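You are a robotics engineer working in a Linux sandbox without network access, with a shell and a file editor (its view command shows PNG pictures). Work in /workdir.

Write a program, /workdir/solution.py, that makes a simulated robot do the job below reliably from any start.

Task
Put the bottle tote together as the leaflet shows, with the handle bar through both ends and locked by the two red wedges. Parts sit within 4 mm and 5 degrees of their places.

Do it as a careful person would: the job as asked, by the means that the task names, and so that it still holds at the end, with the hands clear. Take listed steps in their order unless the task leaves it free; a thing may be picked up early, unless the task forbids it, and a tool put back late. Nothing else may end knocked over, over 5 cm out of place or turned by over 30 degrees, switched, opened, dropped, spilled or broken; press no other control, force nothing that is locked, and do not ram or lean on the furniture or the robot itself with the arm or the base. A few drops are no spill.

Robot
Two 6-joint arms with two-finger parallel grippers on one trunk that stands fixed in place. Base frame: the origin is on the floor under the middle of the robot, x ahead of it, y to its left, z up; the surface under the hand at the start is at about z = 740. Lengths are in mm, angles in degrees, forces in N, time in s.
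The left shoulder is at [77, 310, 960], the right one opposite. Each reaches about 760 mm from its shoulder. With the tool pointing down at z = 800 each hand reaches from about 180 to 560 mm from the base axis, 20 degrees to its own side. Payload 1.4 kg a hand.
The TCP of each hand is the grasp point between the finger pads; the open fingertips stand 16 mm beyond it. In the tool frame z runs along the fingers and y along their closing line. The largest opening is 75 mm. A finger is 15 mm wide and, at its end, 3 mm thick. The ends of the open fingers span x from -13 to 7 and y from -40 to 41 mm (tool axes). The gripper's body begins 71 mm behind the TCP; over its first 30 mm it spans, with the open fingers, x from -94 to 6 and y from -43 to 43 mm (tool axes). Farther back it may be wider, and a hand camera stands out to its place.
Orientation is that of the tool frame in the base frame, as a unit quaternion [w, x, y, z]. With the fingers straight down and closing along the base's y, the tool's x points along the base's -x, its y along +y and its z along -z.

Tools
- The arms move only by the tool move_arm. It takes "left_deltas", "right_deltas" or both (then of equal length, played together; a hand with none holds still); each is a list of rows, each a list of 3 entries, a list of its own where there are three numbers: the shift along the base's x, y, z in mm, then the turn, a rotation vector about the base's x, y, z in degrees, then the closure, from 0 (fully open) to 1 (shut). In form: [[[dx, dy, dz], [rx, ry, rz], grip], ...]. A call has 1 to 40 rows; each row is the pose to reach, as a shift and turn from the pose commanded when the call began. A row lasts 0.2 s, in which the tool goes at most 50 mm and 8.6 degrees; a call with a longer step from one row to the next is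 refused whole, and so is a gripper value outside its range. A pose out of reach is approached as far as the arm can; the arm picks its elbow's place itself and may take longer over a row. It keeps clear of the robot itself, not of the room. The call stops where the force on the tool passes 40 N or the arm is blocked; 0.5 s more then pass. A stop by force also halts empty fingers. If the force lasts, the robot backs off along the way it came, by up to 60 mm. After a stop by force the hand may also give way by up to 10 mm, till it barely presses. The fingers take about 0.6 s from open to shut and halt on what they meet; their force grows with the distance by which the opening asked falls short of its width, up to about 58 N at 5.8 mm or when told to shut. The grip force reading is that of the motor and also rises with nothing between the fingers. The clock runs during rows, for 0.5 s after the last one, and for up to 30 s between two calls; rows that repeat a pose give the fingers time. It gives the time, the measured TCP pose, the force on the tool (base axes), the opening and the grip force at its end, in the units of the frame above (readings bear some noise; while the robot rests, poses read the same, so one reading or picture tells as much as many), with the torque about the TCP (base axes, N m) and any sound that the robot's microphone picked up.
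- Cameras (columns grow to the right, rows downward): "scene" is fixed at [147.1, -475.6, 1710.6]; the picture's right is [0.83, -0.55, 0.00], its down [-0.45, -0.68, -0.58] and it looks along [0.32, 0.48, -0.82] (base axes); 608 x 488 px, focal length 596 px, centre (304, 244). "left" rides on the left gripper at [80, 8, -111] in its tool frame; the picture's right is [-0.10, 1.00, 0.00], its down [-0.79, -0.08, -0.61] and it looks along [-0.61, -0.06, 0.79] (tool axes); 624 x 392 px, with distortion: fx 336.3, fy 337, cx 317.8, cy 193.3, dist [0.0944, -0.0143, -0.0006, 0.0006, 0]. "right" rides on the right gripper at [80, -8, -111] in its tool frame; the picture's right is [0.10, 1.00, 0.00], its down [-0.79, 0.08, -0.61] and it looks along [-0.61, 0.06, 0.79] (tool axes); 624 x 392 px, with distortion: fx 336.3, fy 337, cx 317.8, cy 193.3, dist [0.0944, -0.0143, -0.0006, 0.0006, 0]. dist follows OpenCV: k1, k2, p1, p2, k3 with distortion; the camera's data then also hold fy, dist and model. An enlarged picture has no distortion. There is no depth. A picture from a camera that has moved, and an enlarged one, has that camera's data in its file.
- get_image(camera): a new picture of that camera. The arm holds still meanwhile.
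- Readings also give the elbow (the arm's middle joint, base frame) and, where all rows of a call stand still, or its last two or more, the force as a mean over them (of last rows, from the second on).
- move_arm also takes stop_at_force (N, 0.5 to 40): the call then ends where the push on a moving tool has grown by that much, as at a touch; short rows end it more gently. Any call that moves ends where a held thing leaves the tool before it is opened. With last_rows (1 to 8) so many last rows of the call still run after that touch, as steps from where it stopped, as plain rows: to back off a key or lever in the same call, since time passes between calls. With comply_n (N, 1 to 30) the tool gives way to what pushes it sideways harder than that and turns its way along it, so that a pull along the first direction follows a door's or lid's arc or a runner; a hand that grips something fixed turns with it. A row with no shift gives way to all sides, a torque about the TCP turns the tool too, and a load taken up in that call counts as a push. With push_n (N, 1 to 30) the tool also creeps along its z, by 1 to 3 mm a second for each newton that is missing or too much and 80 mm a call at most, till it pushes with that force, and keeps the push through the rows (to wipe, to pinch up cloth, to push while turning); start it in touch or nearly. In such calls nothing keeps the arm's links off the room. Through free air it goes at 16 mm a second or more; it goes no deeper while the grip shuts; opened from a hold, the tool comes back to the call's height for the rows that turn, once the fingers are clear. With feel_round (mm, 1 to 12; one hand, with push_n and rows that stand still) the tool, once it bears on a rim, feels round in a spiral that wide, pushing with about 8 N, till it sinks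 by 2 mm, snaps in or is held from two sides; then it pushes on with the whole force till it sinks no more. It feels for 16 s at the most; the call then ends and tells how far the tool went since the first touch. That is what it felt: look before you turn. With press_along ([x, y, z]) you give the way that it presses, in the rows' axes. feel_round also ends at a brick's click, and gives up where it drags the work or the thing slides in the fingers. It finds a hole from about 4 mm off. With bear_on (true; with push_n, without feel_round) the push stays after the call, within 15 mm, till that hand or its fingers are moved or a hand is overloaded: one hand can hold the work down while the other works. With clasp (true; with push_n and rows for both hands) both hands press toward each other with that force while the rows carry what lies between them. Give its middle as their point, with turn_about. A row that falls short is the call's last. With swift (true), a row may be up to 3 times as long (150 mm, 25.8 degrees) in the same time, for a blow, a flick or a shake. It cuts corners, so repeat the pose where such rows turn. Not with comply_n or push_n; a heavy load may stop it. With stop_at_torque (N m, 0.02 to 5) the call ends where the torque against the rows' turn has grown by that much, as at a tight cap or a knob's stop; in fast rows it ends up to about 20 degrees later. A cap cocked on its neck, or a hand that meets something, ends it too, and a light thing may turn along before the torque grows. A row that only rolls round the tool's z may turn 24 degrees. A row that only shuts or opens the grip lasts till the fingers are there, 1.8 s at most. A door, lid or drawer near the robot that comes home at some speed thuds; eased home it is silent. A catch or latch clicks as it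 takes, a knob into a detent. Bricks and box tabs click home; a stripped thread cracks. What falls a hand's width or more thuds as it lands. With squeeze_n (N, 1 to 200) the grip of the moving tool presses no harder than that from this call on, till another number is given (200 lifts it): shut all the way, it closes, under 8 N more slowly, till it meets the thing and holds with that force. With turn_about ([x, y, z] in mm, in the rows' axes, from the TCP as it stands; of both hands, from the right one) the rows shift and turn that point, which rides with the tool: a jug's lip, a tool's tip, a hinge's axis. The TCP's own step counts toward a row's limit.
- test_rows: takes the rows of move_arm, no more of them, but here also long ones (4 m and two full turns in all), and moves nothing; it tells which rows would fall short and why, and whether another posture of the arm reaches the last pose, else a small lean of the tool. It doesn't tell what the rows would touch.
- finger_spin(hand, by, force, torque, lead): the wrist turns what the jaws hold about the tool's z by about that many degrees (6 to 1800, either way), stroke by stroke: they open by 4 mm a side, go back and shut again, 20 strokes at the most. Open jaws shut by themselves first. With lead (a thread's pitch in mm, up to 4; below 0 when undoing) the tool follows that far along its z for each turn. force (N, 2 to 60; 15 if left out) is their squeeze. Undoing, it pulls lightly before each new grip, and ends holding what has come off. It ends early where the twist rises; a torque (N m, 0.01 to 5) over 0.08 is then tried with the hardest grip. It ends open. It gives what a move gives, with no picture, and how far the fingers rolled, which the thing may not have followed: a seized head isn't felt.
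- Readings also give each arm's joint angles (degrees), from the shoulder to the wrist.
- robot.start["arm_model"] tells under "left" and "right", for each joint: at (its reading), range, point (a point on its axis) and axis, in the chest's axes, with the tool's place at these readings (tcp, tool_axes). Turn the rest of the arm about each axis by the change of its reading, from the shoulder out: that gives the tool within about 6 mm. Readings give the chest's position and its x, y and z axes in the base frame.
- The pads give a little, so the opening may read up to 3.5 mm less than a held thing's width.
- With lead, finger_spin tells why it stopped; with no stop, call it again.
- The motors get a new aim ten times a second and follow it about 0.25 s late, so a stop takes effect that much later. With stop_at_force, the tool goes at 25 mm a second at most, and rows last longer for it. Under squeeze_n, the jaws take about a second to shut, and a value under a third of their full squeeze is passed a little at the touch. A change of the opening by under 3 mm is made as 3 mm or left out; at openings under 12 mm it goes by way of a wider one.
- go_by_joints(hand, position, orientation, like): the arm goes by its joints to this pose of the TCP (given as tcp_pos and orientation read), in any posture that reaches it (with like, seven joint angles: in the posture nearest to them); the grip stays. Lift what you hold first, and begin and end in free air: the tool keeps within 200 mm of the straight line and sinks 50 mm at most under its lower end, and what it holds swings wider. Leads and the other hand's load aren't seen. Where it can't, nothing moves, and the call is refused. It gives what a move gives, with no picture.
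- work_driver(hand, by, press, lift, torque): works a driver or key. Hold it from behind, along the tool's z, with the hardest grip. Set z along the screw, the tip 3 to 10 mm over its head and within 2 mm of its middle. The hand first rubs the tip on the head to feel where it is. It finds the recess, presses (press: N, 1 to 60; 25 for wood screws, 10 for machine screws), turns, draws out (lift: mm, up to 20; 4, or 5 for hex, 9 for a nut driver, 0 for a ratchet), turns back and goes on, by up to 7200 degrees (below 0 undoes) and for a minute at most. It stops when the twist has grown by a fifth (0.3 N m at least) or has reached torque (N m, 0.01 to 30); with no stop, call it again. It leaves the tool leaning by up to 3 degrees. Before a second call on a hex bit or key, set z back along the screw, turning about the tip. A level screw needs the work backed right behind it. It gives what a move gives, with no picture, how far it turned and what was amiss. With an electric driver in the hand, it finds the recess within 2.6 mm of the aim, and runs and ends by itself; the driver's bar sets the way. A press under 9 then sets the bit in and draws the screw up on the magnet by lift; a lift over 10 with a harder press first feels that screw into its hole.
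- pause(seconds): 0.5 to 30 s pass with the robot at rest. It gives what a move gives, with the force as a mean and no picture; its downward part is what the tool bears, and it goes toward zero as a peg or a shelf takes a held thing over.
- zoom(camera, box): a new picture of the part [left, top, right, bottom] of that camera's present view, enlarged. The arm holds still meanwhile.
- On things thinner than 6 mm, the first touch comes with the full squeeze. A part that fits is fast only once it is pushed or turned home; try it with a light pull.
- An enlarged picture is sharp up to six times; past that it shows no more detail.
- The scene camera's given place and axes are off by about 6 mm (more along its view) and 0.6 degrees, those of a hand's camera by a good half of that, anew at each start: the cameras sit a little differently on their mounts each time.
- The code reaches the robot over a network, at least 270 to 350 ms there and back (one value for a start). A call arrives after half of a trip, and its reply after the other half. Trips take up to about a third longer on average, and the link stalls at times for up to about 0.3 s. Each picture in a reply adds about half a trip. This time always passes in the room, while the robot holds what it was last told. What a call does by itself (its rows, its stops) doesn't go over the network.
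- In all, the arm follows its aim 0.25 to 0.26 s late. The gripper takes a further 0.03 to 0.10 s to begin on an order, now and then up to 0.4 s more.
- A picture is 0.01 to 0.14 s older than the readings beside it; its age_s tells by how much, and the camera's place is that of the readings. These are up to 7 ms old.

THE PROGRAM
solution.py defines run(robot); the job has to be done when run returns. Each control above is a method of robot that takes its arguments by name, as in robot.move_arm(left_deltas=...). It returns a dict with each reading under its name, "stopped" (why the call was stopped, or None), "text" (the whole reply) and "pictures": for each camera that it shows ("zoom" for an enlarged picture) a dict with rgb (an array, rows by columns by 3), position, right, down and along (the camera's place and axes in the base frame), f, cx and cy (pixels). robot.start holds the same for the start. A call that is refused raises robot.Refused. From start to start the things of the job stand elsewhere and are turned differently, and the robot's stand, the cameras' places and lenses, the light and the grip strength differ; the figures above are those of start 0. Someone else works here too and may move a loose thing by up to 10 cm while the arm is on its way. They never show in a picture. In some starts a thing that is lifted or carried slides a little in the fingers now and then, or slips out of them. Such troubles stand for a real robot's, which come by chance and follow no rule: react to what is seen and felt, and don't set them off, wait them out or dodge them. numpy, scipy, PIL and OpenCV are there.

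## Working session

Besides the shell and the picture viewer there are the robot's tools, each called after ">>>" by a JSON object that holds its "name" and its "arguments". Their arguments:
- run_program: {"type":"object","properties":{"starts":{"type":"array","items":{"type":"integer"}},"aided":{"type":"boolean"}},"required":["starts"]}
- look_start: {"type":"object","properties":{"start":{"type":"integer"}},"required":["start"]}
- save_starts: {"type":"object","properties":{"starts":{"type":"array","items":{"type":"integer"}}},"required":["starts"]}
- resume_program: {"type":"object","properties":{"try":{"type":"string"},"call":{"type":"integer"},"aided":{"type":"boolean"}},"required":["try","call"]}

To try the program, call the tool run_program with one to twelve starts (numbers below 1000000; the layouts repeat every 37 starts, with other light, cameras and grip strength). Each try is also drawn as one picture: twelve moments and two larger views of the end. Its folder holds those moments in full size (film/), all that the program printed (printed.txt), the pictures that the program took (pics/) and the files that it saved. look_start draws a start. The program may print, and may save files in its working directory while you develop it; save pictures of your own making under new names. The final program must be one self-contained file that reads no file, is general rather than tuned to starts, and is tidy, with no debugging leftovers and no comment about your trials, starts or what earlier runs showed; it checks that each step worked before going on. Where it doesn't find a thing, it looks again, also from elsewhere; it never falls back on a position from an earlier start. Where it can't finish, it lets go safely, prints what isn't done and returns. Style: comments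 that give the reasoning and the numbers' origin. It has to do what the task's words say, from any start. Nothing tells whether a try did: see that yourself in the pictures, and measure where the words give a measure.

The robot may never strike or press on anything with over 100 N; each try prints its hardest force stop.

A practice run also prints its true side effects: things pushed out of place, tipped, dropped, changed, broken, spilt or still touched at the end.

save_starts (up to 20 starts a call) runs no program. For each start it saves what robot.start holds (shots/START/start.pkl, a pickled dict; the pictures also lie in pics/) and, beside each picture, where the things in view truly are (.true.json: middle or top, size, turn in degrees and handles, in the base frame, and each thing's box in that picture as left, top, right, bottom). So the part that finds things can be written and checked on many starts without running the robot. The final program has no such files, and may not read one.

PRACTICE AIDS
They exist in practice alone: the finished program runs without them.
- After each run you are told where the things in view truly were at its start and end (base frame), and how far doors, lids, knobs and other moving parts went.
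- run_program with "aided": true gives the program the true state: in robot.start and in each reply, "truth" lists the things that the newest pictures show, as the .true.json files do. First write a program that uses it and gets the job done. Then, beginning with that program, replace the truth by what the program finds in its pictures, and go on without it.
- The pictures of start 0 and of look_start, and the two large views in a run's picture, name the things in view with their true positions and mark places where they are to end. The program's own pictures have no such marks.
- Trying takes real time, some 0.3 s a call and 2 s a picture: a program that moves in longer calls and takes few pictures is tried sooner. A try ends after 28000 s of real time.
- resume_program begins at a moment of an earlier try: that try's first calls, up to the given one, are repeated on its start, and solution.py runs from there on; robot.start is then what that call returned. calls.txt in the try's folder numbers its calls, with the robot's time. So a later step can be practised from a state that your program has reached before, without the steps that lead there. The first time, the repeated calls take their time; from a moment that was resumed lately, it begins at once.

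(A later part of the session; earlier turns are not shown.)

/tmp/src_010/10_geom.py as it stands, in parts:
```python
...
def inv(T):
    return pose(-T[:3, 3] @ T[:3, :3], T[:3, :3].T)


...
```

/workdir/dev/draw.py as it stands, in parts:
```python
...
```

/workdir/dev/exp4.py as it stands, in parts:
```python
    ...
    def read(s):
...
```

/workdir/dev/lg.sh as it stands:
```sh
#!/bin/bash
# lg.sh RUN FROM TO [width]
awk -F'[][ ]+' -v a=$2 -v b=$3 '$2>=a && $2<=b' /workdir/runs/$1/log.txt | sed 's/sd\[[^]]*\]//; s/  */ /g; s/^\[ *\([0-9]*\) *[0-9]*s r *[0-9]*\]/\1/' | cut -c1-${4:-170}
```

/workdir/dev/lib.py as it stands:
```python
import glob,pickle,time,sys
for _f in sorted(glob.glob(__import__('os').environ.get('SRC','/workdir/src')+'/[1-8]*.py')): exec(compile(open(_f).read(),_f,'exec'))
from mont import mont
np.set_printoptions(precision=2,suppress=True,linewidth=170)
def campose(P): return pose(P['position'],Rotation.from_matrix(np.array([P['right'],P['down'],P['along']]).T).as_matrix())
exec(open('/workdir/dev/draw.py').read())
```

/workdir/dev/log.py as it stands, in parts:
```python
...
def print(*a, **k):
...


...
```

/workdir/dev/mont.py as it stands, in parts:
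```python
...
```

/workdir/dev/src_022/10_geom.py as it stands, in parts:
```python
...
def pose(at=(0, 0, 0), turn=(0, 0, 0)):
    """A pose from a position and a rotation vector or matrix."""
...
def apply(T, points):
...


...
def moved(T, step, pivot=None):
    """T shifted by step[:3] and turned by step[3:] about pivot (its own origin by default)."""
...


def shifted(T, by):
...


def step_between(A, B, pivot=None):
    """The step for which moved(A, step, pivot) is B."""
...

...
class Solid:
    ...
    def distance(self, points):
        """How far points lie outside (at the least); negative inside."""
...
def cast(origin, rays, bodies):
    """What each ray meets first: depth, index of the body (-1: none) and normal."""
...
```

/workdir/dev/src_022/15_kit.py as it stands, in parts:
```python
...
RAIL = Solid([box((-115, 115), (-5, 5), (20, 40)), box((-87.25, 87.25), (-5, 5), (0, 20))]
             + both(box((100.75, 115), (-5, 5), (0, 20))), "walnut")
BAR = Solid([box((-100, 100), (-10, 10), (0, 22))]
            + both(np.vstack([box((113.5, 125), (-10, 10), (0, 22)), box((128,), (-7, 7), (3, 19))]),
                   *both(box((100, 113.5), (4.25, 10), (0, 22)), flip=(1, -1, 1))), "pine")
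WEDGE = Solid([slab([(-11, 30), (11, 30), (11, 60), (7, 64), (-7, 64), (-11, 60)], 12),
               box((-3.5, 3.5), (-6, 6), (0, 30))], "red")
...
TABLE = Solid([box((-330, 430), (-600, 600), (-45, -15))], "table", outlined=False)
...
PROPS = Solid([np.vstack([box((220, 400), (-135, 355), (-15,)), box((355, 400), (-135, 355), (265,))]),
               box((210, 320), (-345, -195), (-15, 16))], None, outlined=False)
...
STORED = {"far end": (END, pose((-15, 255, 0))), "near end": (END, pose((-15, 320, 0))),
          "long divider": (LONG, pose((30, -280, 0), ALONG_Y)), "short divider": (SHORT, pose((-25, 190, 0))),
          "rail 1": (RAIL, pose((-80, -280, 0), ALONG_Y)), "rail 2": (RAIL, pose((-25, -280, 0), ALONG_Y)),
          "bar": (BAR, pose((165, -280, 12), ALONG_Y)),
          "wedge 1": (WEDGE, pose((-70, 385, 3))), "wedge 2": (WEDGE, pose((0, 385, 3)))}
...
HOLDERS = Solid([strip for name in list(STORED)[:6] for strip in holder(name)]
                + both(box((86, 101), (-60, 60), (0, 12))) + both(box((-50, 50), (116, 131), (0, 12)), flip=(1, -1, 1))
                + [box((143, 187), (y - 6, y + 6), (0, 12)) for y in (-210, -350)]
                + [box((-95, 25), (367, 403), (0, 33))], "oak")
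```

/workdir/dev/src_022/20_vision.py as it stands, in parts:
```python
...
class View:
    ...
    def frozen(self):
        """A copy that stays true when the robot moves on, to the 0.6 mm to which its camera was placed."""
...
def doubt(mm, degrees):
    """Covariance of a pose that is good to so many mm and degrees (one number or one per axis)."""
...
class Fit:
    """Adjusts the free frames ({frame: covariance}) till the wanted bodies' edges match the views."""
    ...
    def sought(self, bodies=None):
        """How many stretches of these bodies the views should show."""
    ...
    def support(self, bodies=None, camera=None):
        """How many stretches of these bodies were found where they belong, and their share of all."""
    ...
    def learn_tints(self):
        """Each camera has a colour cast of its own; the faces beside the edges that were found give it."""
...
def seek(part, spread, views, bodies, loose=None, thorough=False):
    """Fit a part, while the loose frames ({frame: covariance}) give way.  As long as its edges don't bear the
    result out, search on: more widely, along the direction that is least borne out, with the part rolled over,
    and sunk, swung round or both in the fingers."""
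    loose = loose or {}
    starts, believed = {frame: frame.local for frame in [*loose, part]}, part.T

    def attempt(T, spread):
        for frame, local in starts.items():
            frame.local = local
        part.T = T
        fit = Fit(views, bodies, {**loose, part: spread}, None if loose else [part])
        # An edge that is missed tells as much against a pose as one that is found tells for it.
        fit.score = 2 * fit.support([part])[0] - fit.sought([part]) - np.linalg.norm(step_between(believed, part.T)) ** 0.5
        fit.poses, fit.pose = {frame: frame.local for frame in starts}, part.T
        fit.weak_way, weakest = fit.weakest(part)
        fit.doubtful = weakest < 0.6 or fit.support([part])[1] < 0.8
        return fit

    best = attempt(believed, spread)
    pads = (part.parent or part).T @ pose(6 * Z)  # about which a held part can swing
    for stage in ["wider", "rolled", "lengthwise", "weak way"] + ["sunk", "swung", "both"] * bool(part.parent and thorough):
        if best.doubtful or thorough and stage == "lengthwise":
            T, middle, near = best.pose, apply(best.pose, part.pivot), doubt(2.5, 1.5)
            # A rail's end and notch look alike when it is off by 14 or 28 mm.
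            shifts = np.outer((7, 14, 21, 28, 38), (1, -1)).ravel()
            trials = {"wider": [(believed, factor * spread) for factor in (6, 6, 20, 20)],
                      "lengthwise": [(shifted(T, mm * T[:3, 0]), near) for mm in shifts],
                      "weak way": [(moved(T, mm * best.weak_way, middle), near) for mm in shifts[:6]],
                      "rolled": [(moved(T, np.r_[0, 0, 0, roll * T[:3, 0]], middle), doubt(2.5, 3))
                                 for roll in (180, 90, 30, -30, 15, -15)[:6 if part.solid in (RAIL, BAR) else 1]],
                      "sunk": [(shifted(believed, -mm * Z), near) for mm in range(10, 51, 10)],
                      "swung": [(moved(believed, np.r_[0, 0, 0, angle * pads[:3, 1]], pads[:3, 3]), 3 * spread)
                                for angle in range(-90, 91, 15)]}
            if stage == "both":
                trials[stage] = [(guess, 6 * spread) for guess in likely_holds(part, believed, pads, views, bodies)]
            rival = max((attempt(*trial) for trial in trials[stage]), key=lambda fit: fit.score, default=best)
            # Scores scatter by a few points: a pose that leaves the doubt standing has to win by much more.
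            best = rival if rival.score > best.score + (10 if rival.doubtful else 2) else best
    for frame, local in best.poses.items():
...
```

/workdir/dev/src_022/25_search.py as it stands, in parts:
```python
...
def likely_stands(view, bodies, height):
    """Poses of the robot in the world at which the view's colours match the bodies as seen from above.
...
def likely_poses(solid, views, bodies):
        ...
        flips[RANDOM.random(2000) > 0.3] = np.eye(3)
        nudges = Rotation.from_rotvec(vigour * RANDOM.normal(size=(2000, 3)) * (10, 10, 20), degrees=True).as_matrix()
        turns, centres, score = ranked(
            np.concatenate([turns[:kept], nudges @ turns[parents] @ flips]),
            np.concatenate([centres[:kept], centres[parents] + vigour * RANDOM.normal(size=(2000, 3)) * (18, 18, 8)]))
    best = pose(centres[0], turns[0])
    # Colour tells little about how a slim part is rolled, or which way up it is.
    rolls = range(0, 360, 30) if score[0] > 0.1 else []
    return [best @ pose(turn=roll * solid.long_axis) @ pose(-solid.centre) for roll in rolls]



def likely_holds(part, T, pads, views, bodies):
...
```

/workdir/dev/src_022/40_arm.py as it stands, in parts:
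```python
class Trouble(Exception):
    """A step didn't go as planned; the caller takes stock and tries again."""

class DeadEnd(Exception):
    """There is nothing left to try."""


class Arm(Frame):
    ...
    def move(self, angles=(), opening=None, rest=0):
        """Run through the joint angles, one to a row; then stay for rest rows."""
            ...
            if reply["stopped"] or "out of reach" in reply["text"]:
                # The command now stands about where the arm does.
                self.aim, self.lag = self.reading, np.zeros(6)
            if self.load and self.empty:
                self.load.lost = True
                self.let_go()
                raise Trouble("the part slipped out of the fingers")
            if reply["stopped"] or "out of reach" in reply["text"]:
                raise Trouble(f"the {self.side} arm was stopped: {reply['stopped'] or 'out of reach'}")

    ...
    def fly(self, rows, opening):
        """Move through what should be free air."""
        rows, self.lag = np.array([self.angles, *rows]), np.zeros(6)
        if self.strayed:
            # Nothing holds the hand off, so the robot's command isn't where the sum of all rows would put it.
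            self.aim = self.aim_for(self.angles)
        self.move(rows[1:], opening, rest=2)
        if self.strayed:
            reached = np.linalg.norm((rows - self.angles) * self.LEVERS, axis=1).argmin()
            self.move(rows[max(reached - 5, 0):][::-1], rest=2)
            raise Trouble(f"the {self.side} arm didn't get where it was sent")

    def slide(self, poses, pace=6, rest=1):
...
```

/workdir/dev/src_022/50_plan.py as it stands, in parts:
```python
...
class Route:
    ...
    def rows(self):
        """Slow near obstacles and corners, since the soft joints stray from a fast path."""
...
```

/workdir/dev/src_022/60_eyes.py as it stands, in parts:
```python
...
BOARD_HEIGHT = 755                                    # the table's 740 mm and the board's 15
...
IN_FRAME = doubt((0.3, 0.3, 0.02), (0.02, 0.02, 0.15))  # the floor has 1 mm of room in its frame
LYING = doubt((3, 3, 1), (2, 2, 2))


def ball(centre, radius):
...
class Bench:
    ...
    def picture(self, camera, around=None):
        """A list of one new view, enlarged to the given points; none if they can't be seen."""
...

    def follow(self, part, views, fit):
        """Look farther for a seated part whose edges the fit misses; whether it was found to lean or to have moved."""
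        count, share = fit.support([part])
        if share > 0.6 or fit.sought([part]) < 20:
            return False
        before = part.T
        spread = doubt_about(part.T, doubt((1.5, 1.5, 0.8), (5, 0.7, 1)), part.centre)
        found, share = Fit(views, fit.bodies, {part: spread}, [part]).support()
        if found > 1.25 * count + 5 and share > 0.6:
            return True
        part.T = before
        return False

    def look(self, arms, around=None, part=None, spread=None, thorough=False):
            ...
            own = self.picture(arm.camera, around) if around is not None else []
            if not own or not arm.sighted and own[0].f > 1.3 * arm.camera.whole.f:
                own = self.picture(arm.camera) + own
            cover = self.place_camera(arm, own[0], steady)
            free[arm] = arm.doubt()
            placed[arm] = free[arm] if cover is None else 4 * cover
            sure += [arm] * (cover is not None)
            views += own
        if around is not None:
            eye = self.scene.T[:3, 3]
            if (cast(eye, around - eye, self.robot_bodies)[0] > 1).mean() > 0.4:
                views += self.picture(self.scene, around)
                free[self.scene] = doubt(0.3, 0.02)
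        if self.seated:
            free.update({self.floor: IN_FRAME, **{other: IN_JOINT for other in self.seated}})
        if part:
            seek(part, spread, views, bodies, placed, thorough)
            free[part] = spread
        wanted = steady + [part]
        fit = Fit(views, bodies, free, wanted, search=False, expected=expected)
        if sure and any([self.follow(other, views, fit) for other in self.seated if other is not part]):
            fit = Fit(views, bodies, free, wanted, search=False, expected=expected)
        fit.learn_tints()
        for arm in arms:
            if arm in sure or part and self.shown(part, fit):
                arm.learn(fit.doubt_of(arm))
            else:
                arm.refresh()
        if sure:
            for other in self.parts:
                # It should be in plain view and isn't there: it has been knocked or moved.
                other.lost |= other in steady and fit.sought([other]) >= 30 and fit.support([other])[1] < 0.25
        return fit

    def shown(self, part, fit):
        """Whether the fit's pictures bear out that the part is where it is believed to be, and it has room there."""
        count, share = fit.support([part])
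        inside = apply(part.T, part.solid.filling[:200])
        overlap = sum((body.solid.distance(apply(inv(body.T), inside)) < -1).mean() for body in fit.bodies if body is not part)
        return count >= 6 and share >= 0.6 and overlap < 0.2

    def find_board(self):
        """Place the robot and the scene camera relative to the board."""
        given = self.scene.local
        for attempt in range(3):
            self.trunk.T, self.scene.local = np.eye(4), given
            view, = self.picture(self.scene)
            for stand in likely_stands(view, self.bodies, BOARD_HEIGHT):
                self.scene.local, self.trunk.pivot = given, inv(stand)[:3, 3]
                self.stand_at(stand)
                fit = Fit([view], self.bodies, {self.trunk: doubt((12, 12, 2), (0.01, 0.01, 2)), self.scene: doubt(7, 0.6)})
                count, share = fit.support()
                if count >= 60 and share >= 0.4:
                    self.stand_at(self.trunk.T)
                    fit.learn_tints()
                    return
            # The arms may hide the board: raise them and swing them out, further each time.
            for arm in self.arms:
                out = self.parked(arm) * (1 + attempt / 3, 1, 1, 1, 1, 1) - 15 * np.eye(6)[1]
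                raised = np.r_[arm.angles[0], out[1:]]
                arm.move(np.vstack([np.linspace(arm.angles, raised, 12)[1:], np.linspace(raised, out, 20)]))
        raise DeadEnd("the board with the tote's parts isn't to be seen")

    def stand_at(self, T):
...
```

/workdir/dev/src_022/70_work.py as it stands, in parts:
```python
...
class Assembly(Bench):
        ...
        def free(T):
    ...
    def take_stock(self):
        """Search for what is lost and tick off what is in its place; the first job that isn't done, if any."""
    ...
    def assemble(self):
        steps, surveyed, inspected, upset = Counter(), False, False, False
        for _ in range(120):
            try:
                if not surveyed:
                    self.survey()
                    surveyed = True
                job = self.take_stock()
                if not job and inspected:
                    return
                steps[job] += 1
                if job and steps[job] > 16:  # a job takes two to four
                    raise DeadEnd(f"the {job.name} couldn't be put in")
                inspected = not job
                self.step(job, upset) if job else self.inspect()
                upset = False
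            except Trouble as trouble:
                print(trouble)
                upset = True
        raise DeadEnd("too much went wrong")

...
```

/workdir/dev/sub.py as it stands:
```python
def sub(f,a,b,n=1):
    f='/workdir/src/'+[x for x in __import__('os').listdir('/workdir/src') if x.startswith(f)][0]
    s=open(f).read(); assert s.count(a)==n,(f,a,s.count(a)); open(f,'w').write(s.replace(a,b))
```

```bash
cd /workdir && dev/lg.sh 022_start92 400 475 200 | head -60; sed -n 135,248p src/10_geom.py
```

```text
403 look r:130/0.86 l:216/0.96 s:300/0.95 | bar 143/0.84 w0.53 [ 1.3 1. 171.3] yaw -90.1 up [-0. 0.1] ERR [0.3 0. 0.3] yaw -0.1 truetilt 1
403 left -0.2 astray 0.7 mates [ 0.9 -93.5 103.7] [-0. 0.4] [ 0.7 94.8 103.6] [ 0. -0.]
410 look r:140/0.77 l:221/0.95 s:319/0.94 | bar 158/0.83 w0.50 [ 1.2 0.4 171.2] yaw -90.1 up [-0.7 0.1] ERR [0.2 0.4 0.2] yaw -0.1 truetilt 0
410 wedge TAKE left wedge 1 cost 1.9 act 0.0 at [-2. 0. 66.] z [0.94, 0.0, -0.34] x [-0.3 0. -0.9] open 34 back 60.0
415 look l:103/0.90 s:49/0.23 | wedge 1 25/0.86 w0.69 [-67.7 384.9 29.4] yaw 0.1 up [-0.6 0.6] ERR [ 2.3 -0.1 -5.6] yaw 0.1 truetilt 0
415 PRINT the wedge 1 isn't where it was
417 look l:128/0.72
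421 look r:68/0.73
422 spot wedge 1 True 3 [-69.9 386.3 34.6] yaw 0.6 up [ 0.1 -0. ] ERR [ 0.1 1.3 -0.4] yaw 0.6 truetilt 0
422 wedge TAKE left wedge 1 cost 1.9 act 0.0 at [-2. 0. 66.] z [0.94, 0.0, -0.34] x [-0.3 0. -0.9] open 34 back 60.0
428 look l:92/0.90 s:49/0.23 | wedge 1 27/0.79 w0.66 [-68.3 385.1 31. ] yaw 1.1 up [-0.6 0.6] ERR [ 1.7 0.1 -4. ] yaw 1.1 truetilt 0
428 PRINT the wedge 1 isn't where it was
430 look l:115/0.71
434 look r:65/0.71
435 spot wedge 1 True 3 [-69.9 386.2 34.7] yaw 0.4 up [0.2 0.1] ERR [ 0.1 1.2 -0.3] yaw 0.4 truetilt 0
435 wedge TAKE left wedge 1 cost 1.9 act 0.0 at [-2. 0. 66.] z [0.94, 0.0, -0.34] x [-0.3 0. -0.9] open 34 back 60.0
441 look l:91/0.93 s:60/0.28 | wedge 1 28/0.90 w0.69 [-68.3 385. 31.1] yaw 0.7 up [-0.6 0.6] ERR [ 1.7 -0. -3.9] yaw 0.7 truetilt 0
441 PRINT the wedge 1 isn't where it was
443 look l:46/0.90
447 look r:63/0.70
448 spot wedge 1 True 3 [-69.4 385.8 34.1] yaw 0.9 up [-0.2 0.2] ERR [ 0.6 0.8 -0.9] yaw 0.9 truetilt 0
448 wedge TAKE left wedge 1 cost 1.9 act 0.0 at [-2. 0. 66.] z [0.94, 0.0, -0.34] x [-0.3 0. -0.9] open 34 back 60.0
454 look l:98/0.93 s:62/0.28 | wedge 1 32/0.84 w0.79 [-68.6 385.3 31.5] yaw 0.9 up [-0.4 -0. ] ERR [ 1.4 0.3 -3.5] yaw 0.9 truetilt 0
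454 PRINT the wedge 1 isn't where it was
456 look l:110/0.69
460 look r:70/0.75
461 spot wedge 1 True 3 [-69.9 385.7 34.9] yaw 0.4 up [0. 0.3] ERR [ 0.1 0.7 -0.1] yaw 0.4 truetilt 0
461 wedge TAKE left wedge 1 cost 1.9 act 0.0 at [-2. 0. 66.] z [0.94, 0.0, -0.34] x [-0.3 0. -0.9] open 34 back 60.0
467 look l:93/0.90 s:64/0.29 | wedge 1 28/0.85 w0.70 [-68.6 385.1 31.7] yaw 0.5 up [-0.6 0.4] ERR [ 1.4 0.1 -3.3] yaw 0.5 truetilt 0
467 PRINT the wedge 1 isn't where it was
469 look l:117/0.70
473 look r:71/0.75
474 spot wedge 1 True 3 [-70.1 385.7 35. ] yaw 0.0 up [0.2 0.2] ERR [-0.1 0.7 0. ] yaw 0.0 truetilt 0
474 wedge TAKE left wedge 1 cost 1.9 act 0.0 at [-2. 0. 66.] z [0.94, 0.0, -0.34] x [-0.3 0. -0.9] open 34 back 60.0
        normals = self.planes[..., :3]
        slope = (rays @ normals.reshape(-1, 3).T).reshape(len(rays), *normals.shape[:2]) + 1e-12
        reach = -(normals @ origin + self.planes[..., 3]) / slope
        entries = np.where(slope < 0, reach, -np.inf)
        enter, leave = entries.max(2), np.where(slope > 0, reach, np.inf).min(2)
        enter[(enter >= leave) | (enter <= 0)] = np.inf
        each, piece = np.arange(len(rays)), enter.argmin(1)
        return enter[each, piece], normals[piece, entries[each, piece].argmax(1)]


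def bottom(solid, T):
    return apply(T, solid.corners)[:, 2].min()


class Frame:
    """A pose in the world that may ride on another frame, as a held part rides on a hand."""

    def __init__(self, T=np.eye(4), parent=None, pivot=(0, 0, 0)):
        self.parent, self.local, self.pivot = parent, T, np.asarray(pivot, float)

    @property
    def T(self):
        return self.local if self.parent is None else self.parent.T @ self.local

    @T.setter
    def T(self, T):
        self.local = T if self.parent is None else inv(self.parent.T) @ T

    @property
    def centre(self):
        return apply(self.T, self.pivot)

    def ride_on(self, parent):
        T = self.T
        self.parent = parent
        self.T = T

    def rides_on(self, other):
        return self is other or (self.parent is not None and self.parent.rides_on(other))


class Body(Frame):
    """A solid somewhere in the world."""

    def __init__(self, name, solid, T=np.eye(4), parent=None):
        super().__init__(T, parent, solid.centre)
        self.name, self.solid = name, solid
        self.lost = False  # whether its pose is in doubt, so that it has to be looked for


def cast(origin, rays, bodies):
    """What each ray meets first: depth, index of the body (-1: none) and normal."""
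    depth, which, normal = np.full(len(rays), np.inf), np.full(len(rays), -1), np.zeros((len(rays), 3))
    directions = unit(rays)
    for index, body in enumerate(bodies):
        T = body.T
        to_body = apply(T, body.solid.centre) - origin
        near = np.flatnonzero(to_body @ to_body - (directions @ to_body) ** 2 < body.solid.radius ** 2)
        if len(near):
            reach, facing = body.solid.hit((origin - T[:3, 3]) @ T[:3, :3], rays[near] @ T[:3, :3])
            first = reach < depth[near]
            near = near[first]
            depth[near], which[near], normal[near] = reach[first], index, facing[first] @ T[:3, :3].T
    return depth, which, normal


class Obstacles:
    """Solids at fixed poses, laid out for quick tests of how far other solids stay from them."""

    def __init__(self, placed):
        self.placed = placed
        most = max(solid.planes.shape[1] for solid, _ in placed)
        self.planes = np.concatenate([np.pad(solid.planes, ((0, 0), (0, most - solid.planes.shape[1]), (0, 0)), "edge")
                                      @ inv(T) for solid, T in placed])
        pieces = [apply(T, piece) for solid, T in placed for piece in solid.pieces]
        self.low, self.high = np.array([p.min(0) for p in pieces]), np.array([p.max(0) for p in pieces])
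        self.skin = np.vstack([apply(T, solid.skin) for solid, T in placed]).T.copy()

    def gap(self, placed, enough):
        """The least distance of the placed solids from these, counted no farther than enough."""
        least = enough
        for solid, T in placed:
            corners = apply(T, solid.corners)
            low, high = corners.min(0) - least, corners.max(0) + least
            planes = self.planes[((self.low < high) & (self.high > low)).all(1)]
            if len(planes):
                planes = planes @ T
                least = min(least, (planes[..., :3] @ solid.skin.T + planes[..., 3:]).max(1).min())
                near = self.skin[:, ((self.skin > low[:, None]) & (self.skin < high[:, None])).all(0)]
                if near.size:
                    least = min(least, solid.distance((near.T - T[:3, 3]) @ T[:3, :3]).min())
            if least < -3:
                break
        return least

    CELL, CORNER, CELLS = 3, np.array([-330, -600, -21]), np.array([250, 400, 100])  # a grid over the table

    @cached_property
    def _grid(self):
        grid = np.full(self.CELLS, 9, np.int8)
        for planes, low, high in zip(self.planes, self.low - 9, self.high + 9):
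            low, high = (np.clip(np.ceil((end - self.CORNER) / self.CELL), 0, self.CELLS).astype(int) for end in (low, high))
            cells = tuple(map(slice, low, high))
            x, y, z = (start + self.CELL * index for start, index in zip(self.CORNER, np.ogrid[cells]))
            heights = reduce(np.maximum, (a * x + b * y + c * z + d for a, b, c, d in planes))
            grid[cells] = np.minimum(grid[cells], np.clip(heights, -9, 9).round())
        return grid

    def rough_gaps(self, points):
        """The distances of a great many points at once, to half a cell and up to 9 mm."""
        cells = np.clip((points - self.CORNER) / self.CELL + 0.5, 0, self.CELLS - 1).astype(np.int32)
        return self._grid[cells[..., 0], cells[..., 1], cells[..., 2]]
```

```bash
cd /workdir && ls runs/022_start92/pics | sed -n 1,5p; dev/lg.sh 022_start92 474 500 200 | head -8; python3 - <<'E'
import cv2
a=cv2.imread('runs/022_start92/L415.jpg'); b=cv2.imread('runs/022_start92/L454.jpg')
import numpy as np
cv2.imwrite('/tmp/a.png',np.vstack([a,b]))
E
```

```text
000_left.json
000_left.png
000_right.json
000_right.png
000_scene.json
474 spot wedge 1 True 3 [-70.1 385.7 35. ] yaw 0.0 up [0.2 0.2] ERR [-0.1 0.7 0. ] yaw 0.0 truetilt 0
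474 wedge TAKE left wedge 1 cost 1.9 act 0.0 at [-2. 0. 66.] z [0.94, 0.0, -0.34] x [-0.3 0. -0.9] open 34 back 60.0
480 look l:92/0.85 s:64/0.29 | wedge 1 31/0.74 w0.46 [-70. 386.4 35. ] yaw -0.2 up [-0.1 0.4] ERR [-0. 1.4 0. ] yaw -0.2 truetilt 0
485 gripped 11.0 of 12.0 lag [-0. -0.2 0.1 0.3 -0. 0.1]
488 look l:56/0.82 | wedge 1 30/0.83 w0.66 [-67.7 385.6 85.8] yaw 0.5 up [-0.8 1.4] ERR [ 2.3 -0.4 -0.2] yaw 0.5 truetilt 1
488 lifted wedge 1 bottom 53.6
488 wedge PUT left wedge 1 cost 1.8 act 0.0 at [-3. -1. 64.] z [0.93, -0.01, -0.36] x [-0.4 0. -0.9] open 28 back 60.0
491 watcher [-116.4 -308.5 407.1]
```

View /tmp/a.png

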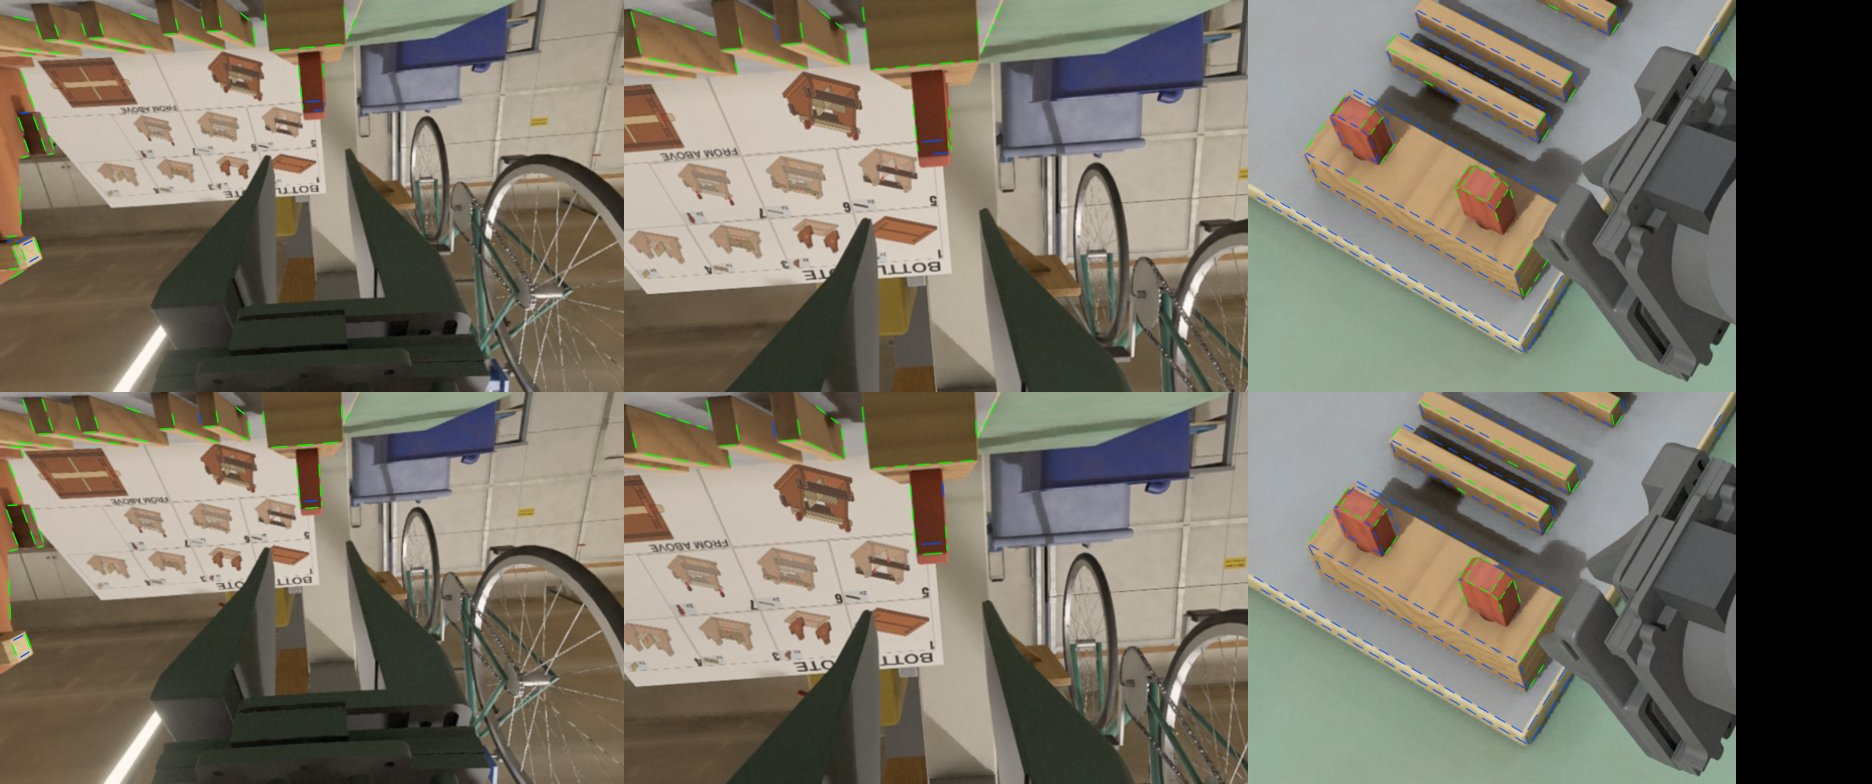

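```bash
cd /workdir && python3 - <<'E'
import re,glob
for f in sorted(glob.glob('runs/02[02]_start*/log.txt'))+sorted(glob.glob('runs/019_start*/log.txt')):
    L=[(int(m[1]),int(m[2]),float(m[3])) for m in (re.match(r'\[ *(\d+).*look .*s:(\d+)/([\d.]+)',l) for l in open(f)) if m]
    if L:
        import numpy as np
        s=np.array([l[2] for l in L if l[1]/max(l[2],.01)>40])
        print(f[5:-8],len(s),'median %.2f'%np.median(s),'low',[(l[0],l[2]) for l in L if l[2]<0.6 and l[1]/max(l[2],.01)>40][:7])
E
cd dev; OMP_NUM_THREADS=1 python3 - <<'E'
from lib import *
T=STORED['wedge 1'][1]
for dz in (0,-1,-2,-4): print(dz,(HOLDERS.distance(apply(shifted(T,dz*Z),WEDGE.filling[:200]))<-1).mean())
E
```

```text
020_start39 50 median 0.89 low []
020_start41 78 median 0.92 low [(406, 0.39), (415, 0.42), (448, 0.2), (457, 0.3)]
020_start42 91 median 0.90 low [(546, 0.55)]
020_start47 6 median 0.72 low [(86, 0.44)]
020_start48 75 median 0.91 low [(406, 0.46)]
020_start49 95 median 0.92 low [(458, 0.55), (470, 0.55), (478, 0.58)]
020_start50 76 median 0.91 low []
020_start51 57 median 0.90 low []
020_start52 76 median 0.93 low []
020_start53 49 median 0.91 low []
020_start54 81 median 0.86 low [(105, 0.59), (112, 0.57), (203, 0.55), (211, 0.57), (389, 0.47), (397, 0.45), (442, 0.57)]
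020_start55 80 median 0.93 low [(447, 0.59)]
022_start74 103 median 0.20 low [(44, 0.2), (51, 0.18), (58, 0.16), (65, 0.2), (73, 0.19), (80, 0.2), (84, 0.21)]
022_start76 53 median 0.91 low []
022_start77 82 median 0.93 low []
022_start79 92 median 0.90 low []
022_start80 47 median 0.92 low []
022_start83 90 median 0.89 low []
022_start84 75 median 0.93 low [(385, 0.57), (429, 0.57)]
022_start86 49 median 0.92 low []
022_start87 75 median 0.90 low []
022_start91 58 median 0.90 low []
022_start92 84 median 0.92 low [(415, 0.23), (428, 0.23), (441, 0.28), (454, 0.28), (467, 0.29), (480, 0.29), (530, 0.02)]
022_start93 83 median 0.91 low [(497, 0.57)]
019_start37 57 median 0.95 low []
019_start38 56 median 0.90 low []
019_start39 27 median 0.92 low []
019_start40 74 median 0.91 low []
019_start41 59 median 0.93 low []
019_start42 223 median 0.45 low [(45, 0.44), (53, 0.16), (61, 0.29), (65, 0.42), (74, 0.46), (86, 0.45), (96, 0.42)]
019_start43 49 median 0.91 low []
019_start44 43 median 0.94 low []
019_start45 74 median 0.91 low []
019_start46 69 median 0.91 low []
019_start50 62 median 0.89 low [(504, 0.58)]
019_start55 83 median 0.92 low [(610, 0.59)]
0 0.195
-1 0.195
-2 0.195
-4 0.255
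```

```bash
cd /workdir && python3 - <<'E'
import sys; sys.path.insert(0,'dev')
from sub import sub
sub('20','''    result out, search on: more widely, along the direction that is least borne out, with the part rolled over,
    and sunk, swung round or both in the fingers."""''','''    result out, search on: more widely, with the part turned over or rolled, along the direction that is least
    borne out, and sunk, swung round or both in the fingers."""''')
sub('20','''        fit.score = 2 * fit.support([part])[0] - fit.sought([part]) - np.linalg.norm(step_between(believed, part.T)) ** 0.5
''','''        fit.score = 2 * fit.support([part])[0] - fit.sought([part])
        fit.score -= min(np.linalg.norm(step_between(believed, part.T)) ** 0.5, 7)
''')
sub('20','''    best = attempt(believed, spread)
''','''    def rolled(T, degrees):
        return moved(T, np.r_[0, 0, 0, degrees * T[:3, 0]], apply(T, part.pivot)), doubt(2.5, 3)

    best = attempt(believed, spread)
''')
sub('20','''    for stage in ["wider", "rolled", "lengthwise", "weak way"] + ["sunk", "swung", "both"] * bool(part.parent and thorough):
        if best.doubtful or thorough and stage == "lengthwise":''','''    slides = ["sunk", "swung", "both"] if part.parent and thorough else []
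    for stage in ["wider", "turned over", "rolled", "lengthwise", "weak way"] + slides:
        if best.doubtful or thorough and stage in ("turned over", "lengthwise"):''')
sub('20','''                      "rolled": [(moved(T, np.r_[0, 0, 0, roll * T[:3, 0]], middle), doubt(2.5, 3))
                                 for roll in (180, 90, 30, -30, 15, -15)[:6 if part.solid in (RAIL, BAR) else 1]],
''','''                      # Only a notch tells which way up a divider is; so the outcome is turned back and fitted too.
                      "turned over": (rolled(part.T if back else T, 180) for back in (False, True)),
                      "rolled": [rolled(T, degrees) for degrees in (90, 30, -30, 15, -15) if part.solid in (RAIL, BAR)],
''')
sub('25','''    return [best @ pose(turn=roll * solid.long_axis) @ pose(-solid.centre) for roll in rolls]


''','''    poses = [best @ pose(turn=roll * solid.long_axis) @ pose(-solid.centre) for roll in rolls]
    return [T for T in poses if solid is not BAR or T[2, 2] > -0.3]  # the bar is the same either way up

''')
sub('60','''        return count >= 6 and share >= 0.6 and overlap < 0.2
''','''        # The holes in the wedges' holder aren't modelled, and a fifth of a wedge is in them.
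        return count >= 6 and share >= 0.6 and overlap < (0.4 if part.solid is WEDGE else 0.2)
''')
sub('60','''    def follow(self, part, views, fit):''','''    def scene_view(self, around):
        """The scene camera's view of the points, as a list of one; none if the robot hides them or the view doesn't
        match the fixtures even when they may have crept by a few millimetres."""
        eye, surveyed = self.scene.T[:3, 3], self.scene.local
        if (cast(eye, around - eye, self.robot_bodies)[0] > 1).mean() > 0.4:
            views = self.picture(self.scene, around)
            for spread in (SCENE_SHAKE, doubt(2, 0.05)):
                fit = Fit(views, self.bodies, {self.scene: spread}, self.fixtures)
                if fit.support()[1] > 0.55 and fit.sought() >= 30:
                    return views
                self.scene.local = surveyed
                if fit.sought() < 30:
                    return views
        return []

    def follow(self, part, views, fit):''')
sub('60','''        if around is not None:
            eye = self.scene.T[:3, 3]
            if (cast(eye, around - eye, self.robot_bodies)[0] > 1).mean() > 0.4:
                views += self.picture(self.scene, around)
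                free[self.scene] = doubt(0.3, 0.02)
''','''        surveyed = self.scene.local
        if around is not None:
            views += self.scene_view(around)
            free[self.scene] = SCENE_SHAKE
''')
sub('60','''        fit.learn_tints()
        for arm in arms:
            if arm in sure''','''        fit.learn_tints()
        self.scene.local = surveyed  # fitted to one small patch after another, it would drift off elsewhere
        for arm in arms:
            if arm in sure''')
sub('60','''LYING = doubt((3, 3, 1), (2, 2, 2))
''','''LYING = doubt((3, 3, 1), (2, 2, 2))
SCENE_SHAKE = doubt(0.3, 0.02)                        # what the survey leaves open of the scene camera's pose
''')
old=open('src/60_eyes.py').read()
a=old.index('    def find_board(self):'); b=old.index('            # The arms may hide the board')
new='''    def place_robot(self, spread, least):
        """Search the scene camera's picture for the board, and place the robot relative to it; whether the least
        number of its stretches was found.  spread: the covariance of the camera's own pose."""
        given, before, self.trunk.T = self.scene.local, self.trunk.T, np.eye(4)
        view, = self.picture(self.scene)
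        for stand in likely_stands(view, self.bodies, BOARD_HEIGHT):
            self.trunk.pivot = inv(stand)[:3, 3]
            self.stand_at(stand)
            fit = Fit([view], self.bodies, {self.trunk: doubt((12, 12, 2), (0.01, 0.01, 2)), self.scene: spread})
            count, share = fit.support()
            if count >= least and share >= 0.4:
                self.stand_at(self.trunk.T)
                fit.learn_tints()
                return True
            self.scene.local = given
        self.stand_at(before)
        return False

    def follow_board(self):
        """The board lies loose, and something that caught on it may have moved it over the table."""
        before = self.trunk.T
        count, share = Fit(self.picture(self.scene), self.bodies, {}, search=False).support()
        if share < 0.6 and self.place_robot(SCENE_SHAKE, max(60, 1.3 * count)):
            for body in self.fixtures:
                if body.solid in (TABLE, PROPS):
                    body.T = self.trunk.T @ inv(before) @ body.T

    def find_board(self):
        for attempt in range(3):
            if self.place_robot(doubt(7, 0.6), 60):
                return
'''
open('src/60_eyes.py','w').write(old[:a]+new+old[b:])
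sub('70','''                    surveyed = True
                job = self.take_stock()''','''                    surveyed = True
                if upset:
                    self.follow_board()
                job = self.take_stock()''')
E
grep -n "class Route" -A95 src/50_plan.py
```

```text
296:class Route:
297-    """A way through the air for an arm and its load: a roadmap in joint space whose edges are tested on demand."""
298-
299-    MARGIN = 18  # mm; less only near the ends, where the hand may be in a tight spot
300-
301-    def __init__(self, arm, goal, opening, obstacles, margin=MARGIN):
302-        self.arm, self.opening, self.obstacles, self.margin = arm, opening, obstacles, margin
303-        self.ends = np.array([arm.angles, goal])
304-        self.end_gaps = np.array([self.gap(angles) for angles in self.ends])
305-
306-    def gap(self, angles):
307-        shape = self.arm.shape(angles, self.opening)
308-        gap = 60
309-        if self.arm.load:
310-            load = (self.arm.load.solid, shape[2][1] @ self.arm.load.local)
311-            upper_arm, T = shape[3]
312-            gap = min(gap, upper_arm.distance(apply(inv(T) @ load[1], load[0].skin)).min())
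313-            shape.append(load)
314-        return self.obstacles.gap(shape, gap)
315-
316-    def length(self, a, b):
317-        return np.linalg.norm((a - b) * Arm.LEVERS, axis=-1)
318-
319-    def spare(self, angles):
320-        wanted = self.end_gaps - 1.5 + 0.12 * np.maximum(self.length(self.ends, angles) - 60, 0)
321-        return self.gap(angles) - min(self.margin, wanted.min())
322-
323-    def clear(self, a, b):
324-        length, done = self.length(a, b), 0
325-        if length > 60 and self.spare((a + b) / 2) < 0:
326-            return False
327-        while done < length:
328-            spare = self.spare(a + (b - a) * done / length)
329-            if spare < 0:
330-                return False
331-            done += 0.8 * spare + 7
332-        return True
333-
334-    def costs(self, nodes):
335-        """For each two nodes, the length of the way between them.  A load is best carried low and well within the
336-        arms' reach, and a wedge not over the tote, out of which no finger could fetch it: other ways count for more."""
337-        lengths = self.length(nodes[:, None], nodes)
338-        if self.arm.load:
339-            spots = np.array([apply(self.arm.links(node)[-1] @ self.arm.load.local, self.arm.load.pivot) for node in nodes])
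340-            # Between nodes the load swings round the shoulder: as complex numbers, the logarithms change evenly.
341-            shoulder, trunk = self.arm.links(nodes[0])[0][:2, 3] @ (1, 1j), self.arm.stand[:2, 3] @ (1, 1j)
342-            logs, shares = np.log(spots[:, :2] @ (1, 1j) - shoulder), np.linspace(0.03, 0.97, 16)[:, None, None]
343-            flat = shoulder + np.exp(shares * logs + (1 - shares) * logs[:, None])
344-            over_tote = np.clip(125 - np.maximum(-flat.real, abs(flat.imag) + 10), 0, 40) / 40 * (self.arm.load.solid is WEDGE)
345-            astray = np.clip(abs((flat - trunk).real - 440) - 150, 0, 60) / 60
346-            lengths *= 1 + (spots[:, 2] + spots[:, 2:]) / 500 + (8 * over_tote + 5 * astray).mean(0)
347-        return lengths + 25  # 25: what a corner is worth
348-
349-    def waypoints(self, count):
350-        """Ways out of the two ends, mostly upwards or backwards; and places between them, higher up or nearer by."""
351-        def middles():
352-            return self.ends[0] + RANDOM.random((count, 1)) * (self.ends[1] - self.ends[0])
353-
354-        exits = np.array([self.arm.links(angles)[-1] for angles in self.ends])[RANDOM.integers(2, size=count)]
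355-        out = unit(RANDOM.random((count, 1)) * Z - RANDOM.random((count, 1)) ** 2 * exits[:, :3, 2]
356-                   + RANDOM.normal(size=(count, 3)) * RANDOM.random((count, 1)) ** 2)
357-        exits[:, :3, 3] += out * RANDOM.uniform(20, 220, (count, 1))
358-        nearer = np.array([shifted(self.arm.links(angles)[-1], RANDOM.uniform((-280, 0, -30), (0, 0, 90))) for angles in middles()])
359-        higher = middles() + RANDOM.normal(size=(count, 6)) * (12, 14, 12, 20, 15, 20) - (0, 14, 0, 0, 0, 0)
360-        nodes = np.vstack([self.arm.angles_for(exits), self.arm.angles_for(nearer), higher])
361-        return np.clip(np.nan_to_num(nodes, nan=-62), LIMITS[:, 0] + 2, LIMITS[:, 1] - 2)
362-
363-    def corners(self):
364-        if not self.arm.load and self.clear(*self.ends):
365-            return self.ends
366-        for count in (50, 120):
367-            nodes = np.vstack([self.ends] + [node for node in self.waypoints(count) if self.spare(node) > 0])
368-            costs, tested = self.costs(nodes), set()
369-            for _ in range(12 * count):
370-                total, previous = dijkstra(costs, indices=0, return_predecessors=True)
371-                if np.isinf(total[1]):
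372-                    break
373-                path = [1]
374-                while path[-1]:
375-                    path.append(previous[path[-1]])
376-                for edge in map(frozenset, zip(path, path[1:])):
377-                    i, j = edge
378-                    if edge not in tested and not self.clear(nodes[i], nodes[j]):
379-                        costs[i, j] = costs[j, i] = np.inf
380-                        break
381-                    tested.add(edge)
382-                else:
383-                    return self.eased(nodes[path[::-1]])
384-        return []
385-
386-    def eased(self, corners):
387-        """Move the corners about, wherever that makes the way clearly cheaper."""
388-        for k in list(range(1, len(corners) - 1)) * (80 if self.arm.load else 10):
389-            before, old, after = corners[k - 1:k + 2]
390-            new = old + RANDOM.random() ** 2 * (before + RANDOM.random() * (after - before) - old)
391-            new += RANDOM.normal(size=6) * RANDOM.uniform(10, 70) / Arm.LEVERS
```

```bash
cd /workdir && sed -n 391,433p src/50_plan.py && python3 - <<'E'
import sys; sys.path.insert(0,'dev')
from sub import sub
old=open('src/60_eyes.py').read()
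a=old.index('        if (cast(eye, around - eye, self.robot_bodies)[0] > 1).mean() > 0.4:'); b=old.index('    def follow(self, part')
new='''        if (cast(eye, around - eye, self.robot_bodies)[0] > 1).mean() > 0.4:
            views = self.picture(self.scene, around)
            for spread in (SCENE_SHAKE, doubt(2, 0.05)):
                fit = Fit(views, self.bodies, {self.scene: spread}, self.fixtures)
                if fit.sought() < 30 or fit.support()[1] > 0.55:
                    return views
                self.scene.local = surveyed
        return []

'''
open('src/60_eyes.py','w').write(old[:a]+new+old[b:])
sub('60','''        before = self.trunk.T
        count, share = Fit(self.picture(self.scene), self.bodies, {}, search=False).support()
''','''        before, view = self.trunk.T, self.picture(self.scene)[0].frozen()
        count, share = Fit([view], self.bodies, {view.camera: SCENE_SHAKE}).support()
''')
sub('40','''        self.move(rows[1:], opening, rest=2)
        if self.strayed:
            reached = np.linalg.norm((rows - self.angles) * self.LEVERS, axis=1).argmin()
            self.move(rows[max(reached - 5, 0):][::-1], rest=2)
            raise Trouble(f"the {self.side} arm didn't get where it was sent")
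''','''
        def retrace(commanded):
            """Take the command back along the rows till the hand is off whatever it has met."""
            reached = np.linalg.norm((rows - self.angles) * self.LEVERS, axis=1).argmin()
            self.move(rows[max(reached - 5, 0):(commanded or reached) + 1][::-1], rest=2)

        try:
            self.move(rows[1:], opening, rest=2)
        except Stopped:
            retrace(None)
            raise
        if self.strayed:
            retrace(len(rows))
            raise Trouble(f"the {self.side} arm didn't get where it was sent")
''')
sub('40','''class DeadEnd(Exception):''','''class Stopped(Trouble):
    """The robot has broken off a move."""


class DeadEnd(Exception):''')
sub('40','''                raise Trouble(f"the {self.side} arm was stopped: {reply['stopped'] or 'out of reach'}")''','''                raise Stopped(f"the {self.side} arm was stopped: {reply['stopped'] or 'out of reach'}")''')
E
cat dev/resume.sh dev/build.sh dev/fake.py | head -120
```

```text
            new += RANDOM.normal(size=6) * RANDOM.uniform(10, 70) / Arm.LEVERS
            was, would_be = self.costs(np.array([before, after, old, new]))[:2, 2:].sum(0)
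            if would_be < was - 25 and leeway(new) > 2 and self.spare(new) > 0 and self.clear(before, new) and self.clear(after, new):
                corners[k] = new
        return corners

    def rows(self):
        """Slow near obstacles and corners, since the soft joints stray from a fast path."""
        rows, corners = [], self.corners()
        for a, b in zip(corners, corners[1:]):
            length, done = self.length(a, b) + 1e-6, 0
            while done < length:
                room = self.gap(a + (b - a) * done / length)
                done = min(length, done + np.clip(min(0.9 * room, 12 + 0.6 * min(done, length - done)), 7, 42))
                rows.append(a + (b - a) * done / length)
        return rows


def _sight_turns():
    """Tool orientations, by direction of sight and spin about it, that show a thing above the fingertips."""
    directions = Rotation.from_euler("ZY", [(round_, 90 + down) for round_ in range(0, 360, 20)
                                            for down in (12, 25, 40, 55, 72)], degrees=True).as_matrix()
    # The fingertips begin 30 degrees off the tool's z, and the picture 8 degrees off it.
    spins = Rotation.from_euler("ZY", [(spin, 22) for spin in range(0, 360, 30)], degrees=True).as_matrix()
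    return directions[:, None] @ spins, directions[:, :, 2]


SIGHT_TURNS, SIGHT_LINES = _sight_turns()


def vantages(arm, focus, distances, steepest=0):
    """Joint angles from which the hand's camera looks at the focus, one for each direction and distance."""
    found = []
    for distance in distances:
        poses = np.tile(np.eye(4), (*SIGHT_TURNS.shape[:2], 1, 1))
        poses[..., :3, :3] = SIGHT_TURNS
        poses[..., :3, 3] = focus - distance * SIGHT_LINES[:, None] - SIGHT_TURNS @ arm.mount[:3, 3]
        angles = arm.angles_for(poses[-SIGHT_LINES[:, 2] >= steepest])
        spare = np.minimum(leeway(angles), 12) + RANDOM.random(angles.shape[:2])
        found += [row[k] for row, k, best in zip(angles, spare.argmax(1), spare.max(1)) if best > 5]
    return [found[k] for k in RANDOM.permutation(len(found))]


#!/bin/bash
# usage: resume.sh runs/013_start0 101
cd /workdir; echo "RESUME = '/workdir/$1/state_$(printf %03d $2).pkl'" > /tmp/resume.py; dev/build.sh dev/log.py "${@:3}" /tmp/resume.py
#!/bin/bash
# usage: build.sh extra files...
cd /workdir; cat src/[0-8]*.py "$@" > solution.py; python3 -m py_compile solution.py
from lib import *
class Fake:
    class Refused(Exception): pass
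    def __init__(self,s=0):
        self.start=pickle.load(open(f'/workdir/shots/{s}/start.pkl','rb')); self.st=dict(self.start); self.n=0; self.rows=0
        self.T={}
        for side in SHOULDERS:
            w,x,y,z=self.st[side+'_orientation']; self.T[side]=pose(self.st[side+'_tcp_pos'],Rotation.from_quat([x,y,z,w]).as_matrix())
        self.width={}; self.inside={}
    def move_arm(self,**kw):
        self.n+=1
        for side in SHOULDERS:
            rows=kw.get(side+'_deltas')
            if rows:
                assert len(rows)<=40; self.rows+=len(rows)
                T=self.T[side]=moved(self.T[side],np.r_[rows[-1][0],rows[-1][1]]); x,y,z,w=Rotation.from_matrix(T[:3,:3]).as_quat()
                self.st.update({side+'_tcp_pos':T[:3,3],side+'_orientation':[w,x,y,z],side+'_opening':(min if self.inside.get(side) else max)(75*(1-rows[-1][2]),self.width.get(side,0))})
        return dict(self.st,stopped=None,text='')
Arm.GIVE=Arm.FRICTION=np.zeros(6)
class Blind(Assembly):
    def survey(self): pass
    def inspect(self): pass
    def find(self,part,views=()): part.lost=False; return True
    def look(self,arms,around=None,part=None,spread=None,thorough=False):
        if part:
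            for job in self.jobs:
                if job.solid is part.solid and part.parent is None and np.linalg.norm(self.to_seat(part,job))<25:
                    part.T=moved(part.T,self.to_seat(part,job),part.centre)
    def shown(self,*a): return True
    def go_to(self,g):
        super().go_to(g)
        if not g.width:
            p=g.action.part; d=g.action.path[-1][:3,3]-g.action.path[0][:3,3]; print('drag',d.round(),'cost %.1f'%g.cost); T=shifted(p.T,d); o=self.obstacles(p)
            while o.gap([(p.solid,shifted(T,-Z))],1)>-.3: T=shifted(T,-Z)
            p.T=T
    def shut(self,grip,*a):
        self.robot.width[grip.arm.side]=grip.width; self.robot.inside[grip.arm.side]=grip.inside; super().shut(grip,*a)
    def withdraw(self,grip,*a):
        super().withdraw(grip,*a); self.robot.width[grip.arm.side]=0; self.robot.inside[grip.arm.side]=False
    def post_watcher(self,*a):
        if not self.watch: return []
        t=time.time(); r=super().post_watcher(*a); print('     watcher',r and r[0].camera.T[:3,3].round(),round(time.time()-t,1)); return r
    def plan(self,job,parts,holder=None):
        t=time.time(); p=super().plan(job,parts,holder)
        if not p: return p
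        g=p[0] if len(p)==1 else p[1]; a=g.action
        print('  ',job.name,('notc' if g.inside else 'take') if not holder else 'put ' if len(p)==1 else 'pass',g.arm.side,a and a.part.name,'cost %.1f act %.1f'%(g.cost,a.cost if a else 0),'at',g.grasp[:3,3].round(),'z',g.grasp[:3,2].round(2),'x',g.grasp[:3,0].round(1),'open',round(g.opening),'t %.1f'%(time.time()-t),flush=True)
        return p
def sim(x0,y0,rails={},err=0,watch=False):
    r=Fake(); a=Blind(r); a.watch=watch; a.stand_at(pose((-x0,-y0,-755)))
    for arm in a.arms:
        arm.errors[:9]=err*RANDOM.normal(size=9)*Arm.SPREAD[:9]*[.5,.5,.5,1,1,1,.6,.2,.5]; arm.refresh()
    for p in a.parts:
        if p.name in rails: p.T=rails[p.name]@pose(-RAIL.centre)
    t=time.time(); print(x0,y0)
    try: a.assemble()
    except DeadEnd as e: print('TROUBLE',e)
    print('calls',r.n,'rows',r.rows,'time',round(time.time()-t))
if __name__=='__main__':
    sim(int(sys.argv[1]),int(sys.argv[2]),watch=len(sys.argv)>3)
```

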